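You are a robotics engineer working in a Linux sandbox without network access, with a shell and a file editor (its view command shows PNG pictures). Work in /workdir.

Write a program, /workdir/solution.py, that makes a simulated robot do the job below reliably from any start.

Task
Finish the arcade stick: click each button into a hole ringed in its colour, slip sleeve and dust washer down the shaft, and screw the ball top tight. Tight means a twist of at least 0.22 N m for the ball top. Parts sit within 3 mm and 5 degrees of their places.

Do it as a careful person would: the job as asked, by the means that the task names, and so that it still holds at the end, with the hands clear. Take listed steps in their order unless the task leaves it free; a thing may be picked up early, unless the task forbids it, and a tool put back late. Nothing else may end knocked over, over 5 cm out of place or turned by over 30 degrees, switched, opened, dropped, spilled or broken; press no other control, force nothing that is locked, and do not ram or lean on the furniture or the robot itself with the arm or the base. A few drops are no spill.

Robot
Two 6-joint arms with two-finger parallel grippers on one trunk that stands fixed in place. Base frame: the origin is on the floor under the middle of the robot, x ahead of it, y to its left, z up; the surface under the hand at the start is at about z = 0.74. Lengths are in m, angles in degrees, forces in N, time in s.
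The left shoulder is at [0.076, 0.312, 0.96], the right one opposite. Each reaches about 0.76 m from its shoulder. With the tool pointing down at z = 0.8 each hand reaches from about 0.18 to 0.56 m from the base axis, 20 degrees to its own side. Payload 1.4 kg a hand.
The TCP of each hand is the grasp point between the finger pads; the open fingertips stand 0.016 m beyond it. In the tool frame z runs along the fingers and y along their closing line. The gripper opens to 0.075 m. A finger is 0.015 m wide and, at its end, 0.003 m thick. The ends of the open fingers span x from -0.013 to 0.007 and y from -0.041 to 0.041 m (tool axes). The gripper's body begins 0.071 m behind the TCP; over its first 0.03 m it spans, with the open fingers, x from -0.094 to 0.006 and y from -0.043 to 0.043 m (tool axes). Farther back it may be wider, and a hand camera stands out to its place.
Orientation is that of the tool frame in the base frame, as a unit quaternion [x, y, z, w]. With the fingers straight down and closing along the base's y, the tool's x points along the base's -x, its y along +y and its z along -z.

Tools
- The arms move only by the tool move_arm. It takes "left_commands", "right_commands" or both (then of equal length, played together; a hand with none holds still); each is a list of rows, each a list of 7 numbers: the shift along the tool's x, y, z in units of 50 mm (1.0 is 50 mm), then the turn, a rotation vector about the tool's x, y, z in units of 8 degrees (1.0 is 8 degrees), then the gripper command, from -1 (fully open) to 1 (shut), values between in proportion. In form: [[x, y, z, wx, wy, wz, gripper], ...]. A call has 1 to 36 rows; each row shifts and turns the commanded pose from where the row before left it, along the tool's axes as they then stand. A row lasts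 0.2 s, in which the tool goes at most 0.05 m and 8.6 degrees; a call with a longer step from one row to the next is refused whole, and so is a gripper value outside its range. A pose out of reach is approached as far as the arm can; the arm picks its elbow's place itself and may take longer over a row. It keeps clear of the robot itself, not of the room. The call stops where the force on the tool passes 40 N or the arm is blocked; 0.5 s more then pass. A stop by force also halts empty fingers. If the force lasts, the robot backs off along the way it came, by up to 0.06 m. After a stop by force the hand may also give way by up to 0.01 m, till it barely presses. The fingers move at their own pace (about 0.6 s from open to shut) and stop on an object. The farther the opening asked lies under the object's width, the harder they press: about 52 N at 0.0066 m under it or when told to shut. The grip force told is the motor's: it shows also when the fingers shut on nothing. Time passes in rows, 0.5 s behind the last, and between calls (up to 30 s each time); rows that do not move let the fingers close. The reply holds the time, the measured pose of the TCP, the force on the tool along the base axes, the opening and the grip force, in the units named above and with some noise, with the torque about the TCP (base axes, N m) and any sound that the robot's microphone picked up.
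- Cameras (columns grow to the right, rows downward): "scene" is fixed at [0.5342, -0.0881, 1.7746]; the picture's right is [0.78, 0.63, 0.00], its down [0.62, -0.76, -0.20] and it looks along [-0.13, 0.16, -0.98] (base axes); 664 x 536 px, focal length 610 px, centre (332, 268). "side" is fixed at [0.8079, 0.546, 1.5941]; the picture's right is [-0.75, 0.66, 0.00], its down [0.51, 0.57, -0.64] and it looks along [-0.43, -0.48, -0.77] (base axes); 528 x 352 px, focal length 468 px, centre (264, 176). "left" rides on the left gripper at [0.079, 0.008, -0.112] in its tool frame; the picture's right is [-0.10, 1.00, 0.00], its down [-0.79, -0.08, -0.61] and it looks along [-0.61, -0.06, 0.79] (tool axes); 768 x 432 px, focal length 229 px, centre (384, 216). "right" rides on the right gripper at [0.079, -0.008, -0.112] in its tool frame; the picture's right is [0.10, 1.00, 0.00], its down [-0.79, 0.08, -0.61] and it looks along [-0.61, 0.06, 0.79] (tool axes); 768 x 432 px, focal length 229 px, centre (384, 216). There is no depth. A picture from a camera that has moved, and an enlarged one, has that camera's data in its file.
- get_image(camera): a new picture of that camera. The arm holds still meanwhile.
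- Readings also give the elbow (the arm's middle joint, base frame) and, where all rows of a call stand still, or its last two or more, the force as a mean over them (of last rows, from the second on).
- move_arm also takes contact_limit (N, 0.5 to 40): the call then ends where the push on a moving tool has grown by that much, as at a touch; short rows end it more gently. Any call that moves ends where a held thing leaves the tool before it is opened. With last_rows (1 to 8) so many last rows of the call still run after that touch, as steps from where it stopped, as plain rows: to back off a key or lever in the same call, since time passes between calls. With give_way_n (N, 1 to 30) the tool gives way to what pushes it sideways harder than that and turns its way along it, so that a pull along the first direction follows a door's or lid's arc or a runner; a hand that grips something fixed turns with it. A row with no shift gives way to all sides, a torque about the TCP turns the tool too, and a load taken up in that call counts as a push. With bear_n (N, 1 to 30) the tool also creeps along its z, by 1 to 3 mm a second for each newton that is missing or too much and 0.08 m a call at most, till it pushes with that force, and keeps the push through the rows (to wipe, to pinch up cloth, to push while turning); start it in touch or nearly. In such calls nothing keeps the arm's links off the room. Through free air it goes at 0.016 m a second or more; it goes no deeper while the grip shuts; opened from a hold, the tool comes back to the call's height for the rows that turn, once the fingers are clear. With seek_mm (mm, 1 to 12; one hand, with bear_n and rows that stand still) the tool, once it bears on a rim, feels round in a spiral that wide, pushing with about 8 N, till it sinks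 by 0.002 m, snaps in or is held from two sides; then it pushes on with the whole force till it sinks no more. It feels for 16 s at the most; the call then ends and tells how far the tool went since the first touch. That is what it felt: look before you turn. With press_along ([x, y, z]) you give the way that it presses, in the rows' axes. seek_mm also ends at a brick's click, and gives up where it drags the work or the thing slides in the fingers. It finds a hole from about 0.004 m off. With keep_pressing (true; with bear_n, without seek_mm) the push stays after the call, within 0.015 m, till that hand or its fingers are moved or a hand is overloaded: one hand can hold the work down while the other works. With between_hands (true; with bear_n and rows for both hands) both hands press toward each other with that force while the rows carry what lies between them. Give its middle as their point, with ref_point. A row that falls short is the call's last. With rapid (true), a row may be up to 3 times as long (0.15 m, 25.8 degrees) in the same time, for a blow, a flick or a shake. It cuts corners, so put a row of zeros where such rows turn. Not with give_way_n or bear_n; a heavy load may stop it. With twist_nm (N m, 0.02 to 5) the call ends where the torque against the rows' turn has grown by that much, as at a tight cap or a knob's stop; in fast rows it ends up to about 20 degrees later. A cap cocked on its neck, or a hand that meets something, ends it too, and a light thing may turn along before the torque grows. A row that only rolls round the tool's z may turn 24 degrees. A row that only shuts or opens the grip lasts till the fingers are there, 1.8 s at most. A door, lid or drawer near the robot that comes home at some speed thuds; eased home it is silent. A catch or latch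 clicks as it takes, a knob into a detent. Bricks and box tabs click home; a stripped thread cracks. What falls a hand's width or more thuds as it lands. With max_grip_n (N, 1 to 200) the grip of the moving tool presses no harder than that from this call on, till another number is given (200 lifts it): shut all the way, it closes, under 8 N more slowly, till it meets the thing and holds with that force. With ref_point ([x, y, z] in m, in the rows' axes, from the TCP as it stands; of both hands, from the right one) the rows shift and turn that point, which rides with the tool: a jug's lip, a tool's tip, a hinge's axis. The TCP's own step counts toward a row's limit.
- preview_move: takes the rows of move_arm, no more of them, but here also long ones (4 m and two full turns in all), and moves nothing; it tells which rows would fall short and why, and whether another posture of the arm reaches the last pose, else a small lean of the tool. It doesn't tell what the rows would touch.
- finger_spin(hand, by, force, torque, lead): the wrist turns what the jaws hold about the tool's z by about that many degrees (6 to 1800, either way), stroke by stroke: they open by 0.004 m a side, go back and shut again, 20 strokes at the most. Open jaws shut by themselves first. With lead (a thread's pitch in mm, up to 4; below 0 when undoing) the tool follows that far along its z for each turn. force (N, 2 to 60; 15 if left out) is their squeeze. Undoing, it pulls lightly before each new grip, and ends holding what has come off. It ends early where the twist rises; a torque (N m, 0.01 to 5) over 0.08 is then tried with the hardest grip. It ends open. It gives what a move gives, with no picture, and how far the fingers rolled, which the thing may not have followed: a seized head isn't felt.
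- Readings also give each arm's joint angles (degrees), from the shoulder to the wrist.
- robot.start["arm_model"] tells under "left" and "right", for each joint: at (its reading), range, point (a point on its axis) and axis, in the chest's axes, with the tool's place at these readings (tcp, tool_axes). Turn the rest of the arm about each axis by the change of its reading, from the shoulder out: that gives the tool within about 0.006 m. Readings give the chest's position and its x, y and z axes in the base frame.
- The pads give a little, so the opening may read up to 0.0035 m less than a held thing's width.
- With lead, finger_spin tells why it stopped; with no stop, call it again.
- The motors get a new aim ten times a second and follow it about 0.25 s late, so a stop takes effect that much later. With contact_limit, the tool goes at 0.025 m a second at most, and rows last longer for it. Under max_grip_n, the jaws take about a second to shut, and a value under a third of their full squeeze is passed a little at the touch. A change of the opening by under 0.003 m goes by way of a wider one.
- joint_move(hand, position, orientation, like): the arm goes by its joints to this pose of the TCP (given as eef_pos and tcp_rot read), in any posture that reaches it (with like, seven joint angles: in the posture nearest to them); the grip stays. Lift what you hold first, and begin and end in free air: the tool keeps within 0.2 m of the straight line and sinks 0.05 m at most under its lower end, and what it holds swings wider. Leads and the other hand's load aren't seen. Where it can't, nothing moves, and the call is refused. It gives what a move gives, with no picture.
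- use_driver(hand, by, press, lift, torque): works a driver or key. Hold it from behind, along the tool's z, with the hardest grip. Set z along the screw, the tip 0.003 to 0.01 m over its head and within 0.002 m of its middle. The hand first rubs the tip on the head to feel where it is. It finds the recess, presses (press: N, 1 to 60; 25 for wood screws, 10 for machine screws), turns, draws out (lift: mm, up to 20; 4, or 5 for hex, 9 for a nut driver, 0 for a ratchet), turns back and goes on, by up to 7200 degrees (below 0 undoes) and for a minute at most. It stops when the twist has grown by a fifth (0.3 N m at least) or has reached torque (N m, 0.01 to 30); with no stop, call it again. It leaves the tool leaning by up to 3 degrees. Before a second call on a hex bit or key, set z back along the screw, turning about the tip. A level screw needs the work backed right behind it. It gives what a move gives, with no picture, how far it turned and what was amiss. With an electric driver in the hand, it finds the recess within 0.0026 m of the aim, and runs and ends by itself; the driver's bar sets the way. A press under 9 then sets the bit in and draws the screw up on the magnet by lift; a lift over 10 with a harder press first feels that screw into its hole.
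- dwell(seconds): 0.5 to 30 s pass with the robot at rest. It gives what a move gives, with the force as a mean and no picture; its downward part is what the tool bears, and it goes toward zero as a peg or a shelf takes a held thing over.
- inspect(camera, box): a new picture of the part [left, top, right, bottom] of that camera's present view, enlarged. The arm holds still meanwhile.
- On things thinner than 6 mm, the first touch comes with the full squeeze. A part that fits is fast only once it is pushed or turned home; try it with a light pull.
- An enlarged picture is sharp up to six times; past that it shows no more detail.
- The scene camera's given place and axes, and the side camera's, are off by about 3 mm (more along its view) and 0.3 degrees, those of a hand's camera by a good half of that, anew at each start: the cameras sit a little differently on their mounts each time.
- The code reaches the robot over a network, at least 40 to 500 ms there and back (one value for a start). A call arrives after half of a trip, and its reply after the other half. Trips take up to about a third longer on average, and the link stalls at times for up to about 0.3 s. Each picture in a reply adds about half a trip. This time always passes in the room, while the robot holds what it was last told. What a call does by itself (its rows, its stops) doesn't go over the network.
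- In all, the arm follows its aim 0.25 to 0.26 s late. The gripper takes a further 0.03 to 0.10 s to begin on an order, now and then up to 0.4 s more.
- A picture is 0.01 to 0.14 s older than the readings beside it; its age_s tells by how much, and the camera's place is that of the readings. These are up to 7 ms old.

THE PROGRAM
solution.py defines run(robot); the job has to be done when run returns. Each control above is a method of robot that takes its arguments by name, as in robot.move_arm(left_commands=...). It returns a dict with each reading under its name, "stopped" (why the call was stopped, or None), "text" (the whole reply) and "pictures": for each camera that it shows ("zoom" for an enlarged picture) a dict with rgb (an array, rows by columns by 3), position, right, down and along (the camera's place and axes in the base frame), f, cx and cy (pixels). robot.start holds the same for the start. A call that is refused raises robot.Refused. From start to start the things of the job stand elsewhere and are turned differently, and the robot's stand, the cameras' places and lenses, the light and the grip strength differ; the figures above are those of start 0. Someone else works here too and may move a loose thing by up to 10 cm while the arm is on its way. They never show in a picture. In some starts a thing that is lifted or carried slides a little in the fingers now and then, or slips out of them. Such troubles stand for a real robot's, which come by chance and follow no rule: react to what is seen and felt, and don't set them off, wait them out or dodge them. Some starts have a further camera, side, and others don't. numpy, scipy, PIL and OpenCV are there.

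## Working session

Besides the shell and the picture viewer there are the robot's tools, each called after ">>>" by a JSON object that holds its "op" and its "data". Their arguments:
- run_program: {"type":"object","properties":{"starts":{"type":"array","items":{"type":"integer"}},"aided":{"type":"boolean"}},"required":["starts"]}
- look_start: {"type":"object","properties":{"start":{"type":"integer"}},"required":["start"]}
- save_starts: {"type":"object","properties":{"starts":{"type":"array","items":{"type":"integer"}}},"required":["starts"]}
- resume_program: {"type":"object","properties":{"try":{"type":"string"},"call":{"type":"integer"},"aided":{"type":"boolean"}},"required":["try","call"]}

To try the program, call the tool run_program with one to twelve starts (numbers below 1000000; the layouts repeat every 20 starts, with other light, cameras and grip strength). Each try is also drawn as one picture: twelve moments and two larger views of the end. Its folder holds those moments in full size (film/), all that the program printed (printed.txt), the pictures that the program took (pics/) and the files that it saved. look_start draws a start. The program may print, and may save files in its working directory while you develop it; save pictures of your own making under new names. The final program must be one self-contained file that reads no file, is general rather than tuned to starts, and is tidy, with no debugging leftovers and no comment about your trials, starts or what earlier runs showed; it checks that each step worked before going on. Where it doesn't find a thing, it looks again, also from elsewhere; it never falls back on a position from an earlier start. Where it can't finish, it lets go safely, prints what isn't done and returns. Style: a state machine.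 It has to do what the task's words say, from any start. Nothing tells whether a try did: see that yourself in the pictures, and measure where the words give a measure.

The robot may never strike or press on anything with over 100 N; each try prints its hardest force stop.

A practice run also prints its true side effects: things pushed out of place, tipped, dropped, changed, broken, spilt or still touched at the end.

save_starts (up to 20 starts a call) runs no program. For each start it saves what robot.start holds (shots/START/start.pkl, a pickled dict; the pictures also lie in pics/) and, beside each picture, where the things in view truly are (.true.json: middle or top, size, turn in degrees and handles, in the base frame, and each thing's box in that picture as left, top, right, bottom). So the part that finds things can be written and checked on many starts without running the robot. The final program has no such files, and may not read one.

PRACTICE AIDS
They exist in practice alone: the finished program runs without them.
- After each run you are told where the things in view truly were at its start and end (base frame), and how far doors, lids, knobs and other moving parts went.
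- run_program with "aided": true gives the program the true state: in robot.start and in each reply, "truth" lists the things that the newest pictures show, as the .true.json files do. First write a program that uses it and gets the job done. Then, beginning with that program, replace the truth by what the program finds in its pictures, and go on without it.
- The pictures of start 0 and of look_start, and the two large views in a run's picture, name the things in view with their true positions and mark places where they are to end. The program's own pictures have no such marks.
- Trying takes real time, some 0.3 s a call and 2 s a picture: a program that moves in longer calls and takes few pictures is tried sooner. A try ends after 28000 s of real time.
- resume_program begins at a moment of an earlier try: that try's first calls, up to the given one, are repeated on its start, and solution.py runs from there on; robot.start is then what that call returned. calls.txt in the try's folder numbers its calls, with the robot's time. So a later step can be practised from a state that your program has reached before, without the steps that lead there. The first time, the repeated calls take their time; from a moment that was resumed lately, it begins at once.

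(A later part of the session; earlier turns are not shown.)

```bash
cd /workdir && cat mk.sh && wc -l src/* && cat src/a_vision.py
```

```text
#!/bin/bash
# usage: mk.sh [extra dev file] | mk.sh final
cd /workdir
if [ "$1" = final ]; then cat src/a_vision.py src/b_hand.py src/c_job.py > solution.py; else cat src/a_vision.py src/b_hand.py src/c_job.py src/z_dev.py $1 > solution.py; fi
python -c "import solution" && wc -l solution.py
  488 src/a_vision.py
  216 src/b_hand.py
  362 src/c_job.py
    2 src/x1.py
  109 src/z_dev.py
 1177 total
"""Finish the arcade stick: ten buttons, the shaft sleeve, the dust washer and the ball top.

Lengths are in mm, angles in degrees and poses are 4x4 matrices. The case frame has its origin in
the middle of the panel's face, x away from the robot, y to the left and z up. The arms' readings
are too coarse for the fits, so every fine move is steered by the hand cameras: the printed rings
tell where a hand is, and a part's outline tells where it lies or how it sits in the fingers.
"""
from collections import namedtuple
from dataclasses import dataclass, field

import cv2
import numpy as np
from scipy.optimize import least_squares
from scipy.spatial.transform import Rotation

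# ---------------------------------------------------------------------------------- the kit

TABLE_HEIGHT = 740.0
TABLE_Z, BOARD_Z = -58.0, -50.0
CASE_HALF, BOARD_HALF = np.array([92.5, 140.0]), np.array([100.0, 278.0])
SHAFT = np.array([-6.0, 84.0, 0.0])
SHAFT_TOP, SHOULDER_TOP, SHAFT_CIRCLE = 34.0, 25.0, 35.3
RING_WIDTH = 4.5
SEATED_Z = -20.0

# A shape is a stack of convex turned pieces, each given by its corners (radius, height) from below.
# grip_z is the height on the part at which it is gripped, pad_z where that lies on the fingers,
# and gap the room left on either side of it as the fingers come down.
Kind = namedtuple("Kind", "name colour shape width height grip_z pad_z gap")


def button_kind(colour, radius):
    shape = [[(radius - 2.05, 0), (radius - 0.3, 2.55), (radius - 0.3, 20.1)],
             [(radius + 1.65, 20.1), (radius + 1.65, 22.6), (radius + 0.9, 23.6)],
             [(radius - 3.1, 23.6), (radius - 3.1, 26.6), (radius - 3.45, 27.15)]]
    return Kind(colour + " button", colour, shape, 2 * radius + 3.2, 27.5, 21.5, 10, 7)


BUTTONS = {colour: button_kind(colour, 12 if colour == "white" else 15)
           for colour in ("red", "yellow", "blue", "green", "white")}
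SLEEVE = Kind("sleeve", "grey", [[(7, 0), (7, 26)]], 14, 26, 19, 9, 8)
WASHER = Kind("dust washer", "orange", [[(19, 0), (19, 2)]], 38, 2, 1, 11.5, 6)
BALL = Kind("ball top", "orange", [[(17.5 * np.cos(a), 15.5 + 17.5 * np.sin(a)) for a in np.linspace(-1.09, 1.55, 24)]],
            35, 33, 15.5, 10, 4)

Hole = namedtuple("Hole", "colour centre radius")
HOLES = [Hole(colour, np.array([x, y, 0.0]), 12.1 if colour == "white" else 15.1) for colour, x, y in (
    ("red", 4, 12), ("yellow", 18, -28), ("blue", 18, -68), ("green", 12, -108), ("green", -42, 12),
    ("blue", -28, -28), ("red", -28, -68), ("yellow", -34, -108), ("white", 66, -48), ("white", 66, -92))]

# Weights on red, green and blue that make a colour stand out from wood and from the dark panel.
CONTRAST = {"red": (1, -0.6, -0.4), "green": (-0.6, 1, -0.4), "blue": (-0.6, -0.4, 1),
            "yellow": (0.3, 0.7, -1), "orange": (1, -0.6, -0.4), "white": (-0.2, 0.2, 1)}

# ---------------------------------------------------------------------------------- geometry

UP = np.array([0.0, 0.0, 1.0])


def frame(rotation=np.eye(3), origin=(0, 0, 0)):
    pose = np.eye(4)
    pose[:3, :3], pose[:3, 3] = rotation, origin
    return pose


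def shift(offset):
    return frame(origin=offset)


def inverse(pose):
    return frame(pose[:3, :3].T, -pose[:3, :3].T @ pose[:3, 3])


def apply(pose, points):
    return np.asarray(points, float) @ pose[:3, :3].T + pose[:3, 3]


def turn(degrees):
    return Rotation.from_rotvec(degrees, degrees=True).as_matrix()


def turn_vector(rotation):
    return Rotation.from_matrix(rotation).as_rotvec(degrees=True)


def turn_about(point, degrees):
    rotation = turn(degrees)
    return frame(rotation, point - rotation @ point)


def unit(vectors):
    return vectors / np.maximum(np.linalg.norm(vectors, axis=-1, keepdims=True), 1e-9)


def length(vector):
    return float(np.linalg.norm(vector))


def angle_between(a, b):
    return float(np.degrees(np.arccos(np.clip(unit(a) @ unit(b), -1, 1))))


def circle(count):
    angles = np.arange(count) * 2 * np.pi / count
    return np.stack([np.cos(angles), np.sin(angles), 0 * angles], 1)


def middle(kind):
    return UP * kind.height / 2


def behind_piece(points, eye, piece, margin):
    """Whether the sight lines to the points pass through the cylinder that holds a turned piece."""
    radius, bottom, top = max(piece)[0] + margin, piece[0][1] - margin, piece[-1][1] + margin
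    ray = eye - points
    a = (ray[:, :2] ** 2).sum(1) + 1e-9
    b = (ray[:, :2] * points[:, :2]).sum(1)
    root = b * b - a * ((points[:, :2] ** 2).sum(1) - radius ** 2)
    half = np.sqrt(np.maximum(root, 0))
    rise = np.where(np.abs(ray[:, 2]) < 1e-9, 1e-9, ray[:, 2])
    low, high = (bottom - points[:, 2]) / rise, (top - points[:, 2]) / rise
    enter = np.maximum(np.maximum((-b - half) / a, np.minimum(low, high)), 0)
    leave = np.minimum(np.minimum((-b + half) / a, np.maximum(low, high)), 1)
    return (root > 0) & (enter < leave)


def behind_part(points, eye, kind, pose, margin):
    points, eye = apply(inverse(pose), points), apply(inverse(pose), eye)
    return np.any([behind_piece(points, eye, piece, margin) for piece in kind.shape], 0)


def piece_outline(piece, eye, count):
    """Rows of azimuth, radius, height and the normal's elevation along a convex piece's outline."""
    corners = np.array(piece, float)
    faces = np.diff(corners, axis=0)
    elevations = np.concatenate([[-np.pi / 2], np.arctan2(-faces[:, 0], faces[:, 1]), [np.pi / 2]])
    distance, bearing = np.hypot(eye[0], eye[1]) + 1e-9, np.arctan2(eye[1], eye[0])
    around = (np.arange(count) + 0.5) * 2 * np.pi / count
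    rows = []
    for (radius, height), low, high in zip(corners, elevations, elevations[1:]):
        grazing = np.arctan((radius - distance * np.cos(around)) / (eye[2] - height + 1e-9))
        rows += [(bearing + a, radius, height, e) for a, e in zip(around, grazing) if low < e <= high]
    spacing = 2 * np.pi * max(corners[:, 0].max(), 10) / count * length(eye) / distance
    for start, face, elevation in zip(corners, faces, elevations[1:]):
        cosine = (start[0] - np.tan(elevation) * (eye[2] - start[1])) / distance
        steps = round(length(face) / spacing) if abs(cosine) < 1 else 0
        rows += [(bearing + side * np.arccos(cosine), *(start + face * (step + 0.5) / steps), elevation)
                 for step in range(steps) for side in (-1, 1)]
    return np.array(rows).reshape(-1, 4)


def silhouette(shape, eye, count):
    """Points on the outlines of a shape's pieces seen from the eye, with the surface's normals there."""
    points, normals = [], []
    for piece in shape:
        azimuth, radius, height, elevation = piece_outline(piece, eye, count).T[:, :, None]
        radial = np.hstack([np.cos(azimuth), np.sin(azimuth), 0 * azimuth])
        rim = radial * radius + UP * height
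        free = np.ones(len(rim), bool)
        for other in shape:
            if other is not piece:
                free &= ~behind_piece(rim, eye, other, 0.1)
        points.append(rim[free])
        normals.append((radial * np.cos(elevation) + UP * np.sin(elevation))[free])
    return np.vstack(points), np.vstack(normals)


# ---------------------------------------------------------------------------------- pictures

def ramp(value, low, high):
    return np.clip((value - low) / (high - low), 0, 1)


def sample(image, pixels):
    grid = (pixels - 0.5).astype(np.float32).reshape(-1, pixels.shape[-2], 2)
    values = cv2.remap(image, grid, None, cv2.INTER_LINEAR, borderMode=cv2.BORDER_CONSTANT)
    return values.reshape(pixels.shape[:-1] + image.shape[2:])


class View:
    """A picture with its camera. hidden tells which points, in the camera's frame, are covered."""

    def __init__(self, picture):
        self.rgb = np.asarray(picture["rgb"], np.float32)
        self.focal = float(picture["f"])
        self.centre = np.array([picture["cx"], picture["cy"]], float)
        self.size = np.array(self.rgb.shape[1::-1], float)
        axes = np.array([picture["right"], picture["down"], picture["along"]], float).T
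        self.pose = frame(Rotation.from_matrix(axes).as_matrix(), 1000 * np.array(picture["position"]))
        self.hidden = lambda points: np.zeros(len(points), bool)
        self.masks = {}

    def project(self, points):
        return self.centre + self.focal * points[..., :2] / np.maximum(points[..., 2:], 1)

    def ray(self, pixel):
        return np.append((pixel - self.centre) / self.focal, 1)

    def shows(self, points, border=3):
        pixels = self.project(points)
        framed = ((pixels > border) & (pixels < self.size - border)).all(-1)
        return framed & (points[:, 2] > 20) & ~self.hidden(points)

    def mask(self, colour):
        """How much each pixel looks like the colour, from 0 to 1."""
        if not self.masks:
            soft = cv2.GaussianBlur(self.rgb, (0, 0), 0.7)
            red, green, blue = np.moveaxis(np.log(soft + 4), 2, 0)
            warm, sunny = red - green, green - blue
            self.masks = {
                "red": ramp(warm - 0.9 * sunny, 0.12, 0.4),
                "green": ramp(np.minimum(-warm, sunny), 0.1, 0.3),
                "blue": ramp(-sunny, 0.08, 0.28),
                "yellow": ramp(sunny - 2 * np.abs(warm - 0.15), 0.6, 0.85),
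                "orange": ramp(warm, 0.36, 0.5) * ramp(sunny - 0.6 * warm, 0, 0.2),
                "white": ramp(np.abs(sunny - 0.05) + np.abs(warm), 0.5, 0.3) * ramp(soft[..., 2], 60, 90),
                "grey": ramp(np.abs(sunny - 0.05) + np.abs(warm), 0.5, 0.3) * ramp(soft[..., 2], 45, 75)}
        return self.masks[colour]

    def steps_across(self, pixels, normals, reach):
        """Offsets along each normal and the change of red, green and blue at each of them."""
        offsets = np.arange(-int(2 * reach) - 3, int(2 * reach) + 4) / 2
        line, along = pixels[:, None] + offsets[:, None] * normals[:, None], normals[:, None, ::-1] * (1, -1)
        profile = sum(sample(self.rgb, line + along * side) for side in (-1, 0, 1)) / 3
        fall = profile[:, :-2] - profile[:, 2:]
        return offsets[2:-2], (fall[:, :-2] + 2 * fall[:, 1:-1] + fall[:, 2:]) / 4

    def edges(self, pixels, normals, weights, reach):
        """Along each normal, the offset of the strongest edge, and whether there is one.

        With weights it is a fall of that mix of red, green and blue, else any change.
        """
        offsets, fall = self.steps_across(pixels, normals, reach)
        fall = np.linalg.norm(fall, axis=2) if weights is None else (fall * weights[:, None]).sum(2)
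        peak, row = np.clip(fall.argmax(1), 1, len(offsets) - 2), np.arange(len(pixels))
        before, best, after = fall[row, peak - 1], fall[row, peak], fall[row, peak + 1]
        between = np.clip((before - after) / np.minimum(before - 2 * best + after, -1e-6), -2, 2)
        return offsets[peak] + between / 4, (best > 3.5) & (best >= before) & (best >= after)

    def slopes(self, points, normals, pivot):
        """How far edge points move across themselves in the picture with a shift and a turn (radians)."""
        slope = np.column_stack([normals, -(normals * points[:, :2]).sum(1) / points[:, 2]])
        slope *= self.focal / points[:, 2:]
        return np.hstack([slope, np.cross(points - pivot, slope)])


Fit = namedtuple("Fit", "pose count share")


def visible_edges(view, pose, model):
    """A model's edge points in view, their normals in the picture and their colour weights."""
    points, normals, weights = model(inverse(pose)[:3, 3])
    seen = view.shows(apply(pose, points))
    return points[seen], unit((normals[seen] @ pose[:3, :3].T)[:, :2]), None if weights is None else weights[seen]


def refine(view, pose, model, reaches, pivot, slack_mm, slack_deg, near=0.8):
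    """Pulls a model's edges onto the picture's, within ever shorter reaches (pixels).

    pose is the model's in the camera's frame. The slacks are how far it is likely to be off,
    in place and in turn about the pivot. The fit tells how many visible edge points agree.
    """
    stiffness = np.diag([slack_mm ** -2.0] * 3 + [np.radians(slack_deg) ** -2.0] * 3)
    change, agree = np.zeros(6), np.zeros(0, bool)
    for reach in reaches:
        points, normals, weights = visible_edges(view, pose, model)
        if len(points) < 12:
            return Fit(pose, 0, 0.0)
        pixels = view.project(apply(pose, points))
        offsets, found = view.edges(pixels, normals, weights, reach)
        edges = pixels + offsets[:, None] * normals
        for _ in range(4):
            placed = apply(pose, points)
            misses = ((edges - view.project(placed)) * normals).sum(1)
            trust = found / (1 + (2 * misses / reach) ** 2) ** 2
            slope = view.slopes(placed, normals, pivot)
            step = np.linalg.solve(slope.T @ (slope * trust[:, None]) + stiffness,
                                   slope.T @ (trust * misses) - stiffness @ change)
            pose = shift(step[:3]) @ turn_about(pivot, np.degrees(step[3:])) @ pose
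            pivot, change = pivot + step[:3], change + step
        agree = found & (np.abs(misses) < near)
    return Fit(pose, int(agree.sum()), float(agree.mean()))


def panel_model(filled):
    """The edges of the coloured rings and of the circle round the shaft, less what buttons cover."""
    rims = [(hole.centre, hole.radius + grow, side, hole.colour, 32)
            for hole in HOLES for grow, side in ((0, -1), (RING_WIDTH, 1))]
    rims += [(SHAFT, SHAFT_CIRCLE + 0.6 * side, side, "white", 64) for side in (-1, 1)]
    points = np.vstack([centre + circle(count) * radius for centre, radius, _, _, count in rims])
    outward = np.vstack([circle(count) * side for _, _, side, _, count in rims])
    weights = np.vstack([np.tile(CONTRAST[colour], (count, 1)) for _, _, _, colour, count in rims])

    def model(eye):
        normals = np.cross(np.cross(UP, outward), eye - points)
        free = np.ones(len(points), bool)
        for hole in filled:
            free &= ~behind_part(points, eye, BUTTONS[hole.colour], shift(hole.centre + UP * SEATED_Z), 1.0)
        return points[free], normals[free], weights[free]
    return model


def ring_score(view, poses):
    """For many poses of the case at once: how well the rings' colours lie where they should."""
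    score = np.zeros(len(poses))
    for hole in HOLES:
        ring = hole.centre + circle(10) * (hole.radius + RING_WIDTH / 2)
        pixels = view.project(np.einsum("nij,pj->npi", poses[:, :3, :3], ring) + poses[:, None, :3, 3])
        score += sample(cv2.GaussianBlur(view.mask(hole.colour), (0, 0), 1.2), pixels).mean(1)
    return score


def search_panel(view, pose, slack_mm, slack_deg):
    """A rough pose of the case near a guess, by rounds of ever closer random tries."""
    random = np.random.default_rng(0)
    for scale in (1, 0.5, 0.25, 0.12):
        pivot = apply(pose, HOLES[2].centre) * (scale < 1)
        turns = turn(random.normal(size=(4000, 3)) * slack_deg * scale)
        moves = np.tile(np.eye(4), (len(turns), 1, 1))
        moves[1:, :3, :3] = turns[1:]
        moves[1:, :3, 3] = (pivot - turns @ pivot + random.normal(size=(len(turns), 3)) * slack_mm * scale)[1:]
        poses = moves @ pose
        pose = poses[ring_score(view, poses).argmax()]
    return pose


def fit_panel(view, guess, filled, pivot, slack_mm, slack_deg):
    """The case's pose in the camera's frame, or None where too little of the panel shows."""
    model, reaches = panel_model(filled), (6, 4, 3, 2, 1.5)
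    fit = refine(view, guess, model, reaches, pivot, slack_mm, slack_deg)
    if fit.count and fit.share < 0.7:
        rough = search_panel(view, guess, slack_mm, slack_deg)
        fit = max(fit, refine(view, rough, model, reaches, pivot, slack_mm, slack_deg), key=lambda f: f.count)
    return fit if fit.count >= 70 and fit.share >= 0.55 else None


def search_part(view, kind, pose, slack_mm):
    """Slides a part's outline over the picture to where the part's colour fills it best."""
    centre = apply(pose, middle(kind))
    points, normals = silhouette(kind.shape, inverse(pose)[:3, 3], 32)
    points = apply(pose, points)
    seen = view.shows(points)
    if seen.sum() < 8:
        return pose, 0.0
    scale = view.focal / centre[2]
    band = max(1.2, 0.06 * kind.width * scale)
    normals = unit((normals[seen] @ pose[:3, :3].T)[:, :2]) * band
    outline = view.project(points[seen]) - view.project(centre)
    steps = np.arange(-int(slack_mm * scale / band) - 1, int(slack_mm * scale / band) + 2) * band
    places = view.project(centre) + np.stack(np.meshgrid(steps, steps), -1).reshape(-1, 1, 2)
    mask = cv2.GaussianBlur(view.mask(kind.colour), (0, 0), band / 2)
    inside = (2 * sample(mask, places + outline - normals) + sample(mask, places + outline / 2)).mean(1) / 3
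    score = inside - sample(mask, places + outline + normals).mean(1)
    near_best = np.maximum(score - score.max() + 0.04, 0)
    near_best *= np.linalg.norm(places[:, 0] - places[score.argmax(), 0], axis=1) < 2.5 * band
    pixel = near_best @ places[:, 0] / near_best.sum()
    return shift(unit(view.ray(pixel)) * length(centre) - centre) @ pose, float(score.max())


def snap_outline(view, pose, model, pivot, across_mm, along_mm, slack_deg):
    """Of many random poses near a rough one, that whose outline runs along the most sharp edges.

    Glossy parts take on the colour of their surroundings at the rim, so sharpness is what counts.
    """
    random = np.random.default_rng(0)
    for scale in (1, 0.45, 0.2):
        points, normals, _ = visible_edges(view, pose, model)
        if len(points) < 12:
            break
        points, sight = apply(pose, points), unit(pivot)
        tries = random.normal(size=(3000, 6)) * scale
        tries[0] = 0
        tries[:, :3] = tries[:, :3] * across_mm + np.outer(tries[:, :3] @ sight, sight) * (along_mm - across_mm)
        tries[:, 3:] *= np.radians(slack_deg)
        moves = tries @ view.slopes(points, normals, pivot).T
        offsets, fall = view.steps_across(view.project(points), normals, 3 * moves.std() + 4)
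        strength = np.linalg.norm(fall, axis=2).astype(np.float32)
        sharp = np.maximum(strength - 0.8 * cv2.blur(strength, (17, 1)), 0)
        sharp = cv2.GaussianBlur(sharp / (sharp + 2.5), (0, 1), max(0.3 * moves.std(), 0.5))
        columns = np.clip(np.rint(2 * (moves - offsets[0])).astype(int), 0, len(offsets) - 1)
        best = tries[sharp[np.arange(len(points)), columns].mean(1).argmax()]
        pose = shift(best[:3]) @ turn_about(pivot, np.degrees(best[3:])) @ pose
        pivot = pivot + best[:3]
    return pose


def fit_part(view, kind, guess, slack_mm, slack_deg):
    """A part's pose in the camera's frame near a guess, or None where it isn't there."""
    pose, score = search_part(view, kind, guess, slack_mm)
    if score < 0.25:
        return None
    pivot = apply(pose, middle(kind))
    scale = view.focal / pivot[2]

    def model(eye):
        return *silhouette(kind.shape, eye, 96 if scale > 3 else 48), None
    pose = snap_outline(view, pose, model, pivot, 1.0, slack_mm / 2, slack_deg / 2)
    fit = refine(view, pose, model, (2, 1.5, 1.5) if scale > 3 else (1.5, 1), apply(pose, middle(kind)),
                 slack_mm, slack_deg, near=1.0 if scale > 3 else 0.6)
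    return fit if fit.share >= 0.4 else None


def plan_grid(half_x, half_y, spacing, height):
    x, y = np.meshgrid(np.arange(-half_x, half_x, spacing), np.arange(-half_y, half_y, spacing), indexing="ij")
    return np.stack([x, y, np.full(x.shape, height)], -1)


def disc_kernel(inner, outer, spacing):
    steps = np.arange(-int(outer / spacing), int(outer / spacing) + 1) * spacing
    radii = np.hypot(*np.meshgrid(steps, steps))
    kernel = ((radii >= inner) & (radii <= outer)).astype(np.float32)
    return kernel / kernel.sum()


def find_case(view, filled):
    """The case's pose in the base frame and in the frame of a fixed camera, or None."""
    spacing, height = 2.0, TABLE_HEIGHT - TABLE_Z
    grid = plan_grid(350, 500, spacing, height) + (450, 0, 0)
    pixels = view.project(apply(inverse(view.pose), grid))
    rings = {hole.colour: cv2.filter2D(sample(view.mask(hole.colour), pixels), -1,
                                       disc_kernel(hole.radius - 1, hole.radius + RING_WIDTH + 1, spacing))
             for hole in HOLES}
    hub, best = HOLES[2].centre, (0.0, None)
    for yaw in range(-180, 180, 4):
        rotation = turn(UP * yaw)
        votes = sum(np.roll(rings[hole.colour], np.rint(rotation @ (hub - hole.centre) / spacing)[:2].astype(int), (0, 1))
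                    for hole in HOLES)
        if votes.max() > best[0]:
            best = (votes.max(), frame(rotation, grid.reshape(-1, 3)[votes.argmax()] - rotation @ hub))
    if best[1] is None:
        return None
    guess = inverse(view.pose) @ best[1]
    fit = refine(view, guess, panel_model(filled), (3, 2, 1.5, 1.5), apply(guess, hub), 4, 0.5)
    if fit.count < 120:
        return None
    seen = view.pose @ fit.pose
    sight = apply(seen, hub) - view.pose[:3, 3]
    rotation = turn(UP * np.degrees(np.arctan2(seen[1, 0], seen[0, 0])))
    case = frame(rotation, view.pose[:3, 3] + sight * (height - view.pose[2, 3]) / sight[2] - rotation @ hub)
    level = inverse(view.pose) @ case
    return case, shift(apply(fit.pose, hub) - apply(level, hub)) @ level


def ground(point):
    """The height of what lies under a point of the case frame."""
    if (np.abs(point[:2]) < CASE_HALF).all():
        return 0.0
    return BOARD_Z if (np.abs(point[:2]) < BOARD_HALF).all() else TABLE_Z


def resting(kind, point):
    """The pose of a part that stands upright at a point; on the board the washer lies on its stand."""
    stand = 11 if kind is WASHER and ground(point) == BOARD_Z else 0
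    return shift([point[0], point[1], ground(point) + stand])


def find_loose(view, case, kind, filled):
    """Places in the case frame where something like a loose part shows, each with a score."""
    spacing, radius, found = 2.0, 0.42 * kind.width, []
    for level, (half_x, half_y) in ((BOARD_Z - 4, (280, 460)), (0.0, CASE_HALF)):
        grid = plan_grid(half_x, half_y, spacing, level + max(kind.height / 2, 6))
        cover = sample(view.mask(kind.colour), view.project(apply(case, grid)))
        response = cv2.filter2D(cover, -1, disc_kernel(0, radius, spacing))
        response -= cv2.filter2D(cover, -1, disc_kernel(kind.width, 1.3 * kind.width, spacing))
        peaks = (response > 0.22) & (response == cv2.dilate(response, np.ones((int(radius) | 1,) * 2, np.uint8)))
        for point in grid[peaks][np.argsort(-response[peaks])][:40]:
            if (ground(point) == 0) == (level == 0) and view.shows(apply(case, point[None]))[0]:
                found.append(judge_loose(view, case, kind, point, filled))
    return [(score, point) for score, point in found if score > 0.3]


def judge_loose(view, case, kind, point, filled):
    """How much the patch of colour at a point looks like the part, and where exactly it would stand."""
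    start = resting(kind, point)
    pose, score = search_part(view, kind, case @ start, 6)
    eye, centre = inverse(case)[:3, 3], apply(inverse(case) @ pose, middle(kind))
    centre = eye + (centre - eye) * (apply(start, middle(kind))[2] - eye[2]) / (centre[2] - eye[2])

    def share(colour, radius):
        return sample(view.mask(colour), view.project(apply(case, centre + circle(16) * radius))).mean()
    hollow = (share(kind.colour, 2) + share(kind.colour, 4.5)) / 2 < 0.4
    if kind is not SLEEVE and hollow != (kind is WASHER):
        score = 0.0
    if ground(centre) == TABLE_Z and share("red", 32) > 0.4:
        score = 0.0
    if any(length((hole.centre - centre)[:2]) < 12 for hole in filled):
        score = 0.0
    return score, resting(kind, centre)[:3, 3]
```

```bash
cd /workdir && cat src/b_hand.py
```

```text
# ---------------------------------------------------------------------------------- hands

TIP = np.array([7.0, 0.0, 16.0])
PARKS = {"left": (np.array([260.0, 480.0, 980.0]), 40), "right": (np.array([260.0, -480.0, 980.0]), -40)}
LEAST_BEND = 48


class Trouble(Exception):
    """Something that the job can't go on from."""


def tool_rotation(heading, lean):
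    """Fingers down with a level closing line, their tips leaning toward the heading."""
    return turn(UP * heading) @ turn([0, -lean, 0]) @ np.diag([-1.0, 1.0, -1.0])


def placed(rotation, tool_point, target):
    """The pose of that rotation which brings a point of the tool to the target."""
    return frame(rotation, target - rotation @ tool_point)


def finger_thickness(z):
    return np.interp(z, (-50, -10, 16), (24, 7.5, 3))


def gripper_points(opening):
    """Points on the skin of the fingers, the gripper's body and its camera, in the tool's frame."""
    points = [(x, y, -71) for x in (6, -44, -94) for y in (-43, 0, 43)]
    points += [(79 + x, y, -100) for x in (-15, 15) for y in (-22, 22)]
    for z in np.linspace(16, -56, 13):
        flank, thick = -4 - 0.78 * (16 - z), finger_thickness(z)
        points += [(x, side * (opening / 2 + y), z) for side in (-1, 1)
                   for x, y in ((7, 0), (7, thick), (flank / 2, thick / 2 + 2), (flank, 3))]
    return np.array(points, float)


class Hand:
    """One arm with its gripper and camera. Its poses are in the case frame.

    read is what the motors tell, aim what they were told, and fix leads from read to the true tool.
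    """

    def __init__(self, robot, side):
        self.robot, self.side = robot, side
        self.base = np.eye(4)
        self.fix = np.eye(4)
        self.take(robot.start)
        self.aim = self.read.copy()
        self.order = self.opening
        self.mount = inverse(self.read) @ View(robot.start["pictures"][side]).pose
        self.eye = self.mount.copy()
        self.calibrated = self.located = self.parked = False

        model = robot.start["arm_model"][side]
        chest = frame(np.array(robot.start["chest axes"]).T, 1000 * np.array(robot.start["chest position"]))
        root, shoulder, _, elbow, wrist = apply(chest, 1000 * np.array(model["point"][:5]))
        self.root = np.append(root[:2], shoulder[2])
        self.shoulder_offset = length(shoulder - self.root)
        self.links = length(elbow - shoulder), length(wrist - elbow)
        self.wrist = apply(inverse(self.read), wrist)

    @property
    def pose(self):
        return self.base @ self.read @ self.fix

    @property
    def camera(self):
        return self.pose @ self.eye

    def take(self, reply):
        rotation = Rotation.from_quat(reply[self.side + "_tcp_rot"]).as_matrix()
        self.read = frame(rotation, 1000 * np.array(reply[self.side + "_eef_pos"]))
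        self.opening = 1000 * reply[self.side + "_grip_width"]
        self.force = np.array(reply[self.side + "_contact_force"])
        self.torque = np.array(reply[self.side + "_torque"])
        self.reply = reply

    def heading(self, point):
        """The direction in which the arm stretches out to a point."""
        x, y, _ = point - apply(self.base, self.root)
        return np.degrees(np.arctan2(y, x))

    def bend(self, pose):
        """The elbow's bend at a tool pose. A nearly straight arm can't hold still."""
        x, y, z = apply(pose, self.wrist) - apply(self.base, self.root)
        upper, lower = self.links
        cosine = ((np.hypot(x, y) - self.shoulder_offset) ** 2 + z * z - upper ** 2 - lower ** 2) / (2 * upper * lower)
        return np.degrees(np.arccos(np.clip(cosine, -1, 1)))

    def rows_to(self, aim, pace, pivot=(0, 0, 0)):
        """Rows that carry a point of the tool straight to where it is at the new aim."""
        start, way = self.aim, apply(aim, pivot) - apply(self.aim, pivot)
        swing = turn_vector(aim[:3, :3] @ start[:3, :3].T)
        count = int(max(length(way) / pace, length(swing) / 8)) + 1
        rows = []
        for share in np.arange(1, count + 1) / count:
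            pose = placed(turn(swing * share) @ start[:3, :3], pivot, apply(start, pivot) + way * share)
            step, self.aim = inverse(self.aim) @ pose, pose
            rows += self.still_rows(1)
            rows[-1][:6] = (*(step[:3, 3] / 50).tolist(), *(turn_vector(step[:3, :3]) / 8).tolist())
        return rows

    def still_rows(self, count, opening=None):
        if opening is not None:
            self.order = opening
        return [[0.0] * 6 + [float(np.clip(1 - self.order / 37.5, -1, 1))] for _ in range(count)]

    def play(self, rows, **options):
        """Runs rows and tells whether all were carried out. If not, the aim is taken from the readings."""
        self.parked, self.heard = False, ""
        for first in range(0, len(rows), 36):
            self.take(self.robot.move_arm(**{self.side + "_commands": rows[first:first + 36]}, **options))
            self.heard += " ".join(line for line in self.reply["text"].splitlines() if line.startswith("heard"))
            if self.reply["stopped"] or "out of reach" in self.reply["text"]:
                self.aim = self.read.copy()
                return False
        return True

    def aim_for(self, pose):
        return inverse(self.base) @ pose @ inverse(self.fix)

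    def lag(self):
        """How far the tool is from its aim, in the case's axes."""
        return self.base[:3, :3] @ (self.read - self.aim)[:3, 3]

    def go(self, *poses, opening=None, pace=35):
        self.still_rows(0, opening)
        return self.play([row for pose in poses for row in self.rows_to(self.aim_for(pose), pace)])

    def push_rows(self, offset, pace=10):
        return self.rows_to(shift(self.base[:3, :3].T @ offset) @ self.aim, pace)

    def push(self, offset, pace=10):
        return self.play(self.push_rows(offset, pace))

    def nudge(self, goal, tool_point, gain=0.9):
        """Adds what is missing to the goal to the aim, which overcomes the joints' friction step by step."""
        to_base = self.base[:3, :3].T
        swing = turn_vector(goal[:3, :3] @ self.pose[:3, :3].T)
        miss = apply(goal, tool_point) - apply(self.pose, tool_point)
        pivot = apply(self.fix, tool_point)
        aim = turn_about(apply(self.aim, pivot), to_base @ swing * gain * (length(swing) > 0.8)) @ self.aim
        return self.play(self.rows_to(shift(to_base @ miss * gain) @ aim, 6, pivot))

    def grip(self, opening):
        self.play(self.still_rows(1, opening))

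    def picture(self, point=None, radius=None):
        """The camera's picture, or an enlarged one of what lies within a radius of a point of the tool's frame."""
        if point is None:
            view = View(self.robot.get_image(camera=self.side)["pictures"][self.side])
            self.wide = view.focal, view.centre, view.size
        else:
            view = zoomed(self.robot, self.side, *self.wide, apply(inverse(self.eye), point), radius)
        self.read = view.pose @ inverse(self.mount)
        view.hidden = self.covers(self.opening)
        return view

    def covers(self, opening):
        """A test of which points of the camera's frame lie behind the fingers or the gripper's body."""
        eye = self.eye.copy()

        def hidden(points):
            sight = points @ eye[:3, :3].T
            share = (TIP[0] - eye[0, 3]) / np.minimum(sight[:, 0], -1e-6)
            _, y, z = (eye[:3, 3] + sight * share[:, None]).T
            out = np.abs(y) - opening / 2
            finger = (z < TIP[2] + 1.5) & (out > -0.4 - 0.1 * np.maximum(8 - z, 0)) & (out < finger_thickness(z) + 1.5)
            return (share < 1) & (finger | (z < -60))
        return hidden

    def calibrate(self):
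        """Measures where the camera sits against the fingertips, which have to be over a bright ground."""
        self.picture()
        to_camera, sightings = inverse(self.mount), []
        for opening in (75, 20):
            self.grip(opening)
            view = self.picture(TIP, 45)
            for side in (-1, 1):
                tip = TIP + (0, side * (self.opening / 2 + 1.7), 0)
                sightings.append((view, tip, find_fingertip(view, apply(to_camera, tip))))
        if any(pixel is None for _, _, pixel in sightings):
            return False
        result = least_squares(lambda offset: np.concatenate(
            [view.project(apply(to_camera, tip + offset)) - pixel for view, tip, pixel in sightings]), np.zeros(3))
        self.calibrated = np.abs(result.fun).max() < 1.8 and length(result.x) < 9
        if self.calibrated:
            self.eye = shift(-result.x) @ self.mount
        return self.calibrated


def zoomed(robot, camera, focal, centre, size, point, radius):
    """An enlarged picture of what lies within a radius of a point of the camera's frame."""
    half = size * np.clip(radius * focal / point[2] / size[1], 1 / 12, 1 / 2)
    pixel = np.clip(centre + focal * point[:2] / point[2], half, size - half)
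    box = [int(round(value)) for value in (*(pixel - half), *(pixel + half))]
    return View(robot.inspect(camera=camera, box=box)["pictures"]["zoom"])


def find_fingertip(view, expected):
    """The pixel of the end of the dark finger that rises into the picture near an expected point."""
    scale = view.focal / expected[2]
    corner = np.maximum(view.project(expected) - 9 * scale, 0).astype(int)
    (left, top), (right, bottom) = corner, (corner + 18 * scale).astype(int)
    patch = cv2.GaussianBlur(view.rgb[top:bottom, left:right, 0], (0, 0), 1)
    patch = np.clip(cv2.resize(patch, None, fx=4, fy=4, interpolation=cv2.INTER_CUBIC), 0, 255).astype(np.uint8)
    _, dark = cv2.threshold(patch, 0, 1, cv2.THRESH_BINARY_INV + cv2.THRESH_OTSU)
    count, labels = cv2.connectedComponents(dark)
    along_bottom = np.bincount(labels[-1], minlength=count)[1:]
    if not along_bottom.any():
        return None
    rows, columns = np.nonzero(labels == along_bottom.argmax() + 1)
    end = rows < rows.min() + 4 * 1.2 * scale
    return corner + np.array([columns[end].mean() + 0.5, rows.min()]) / 4 if rows.min() > 0 else None
```

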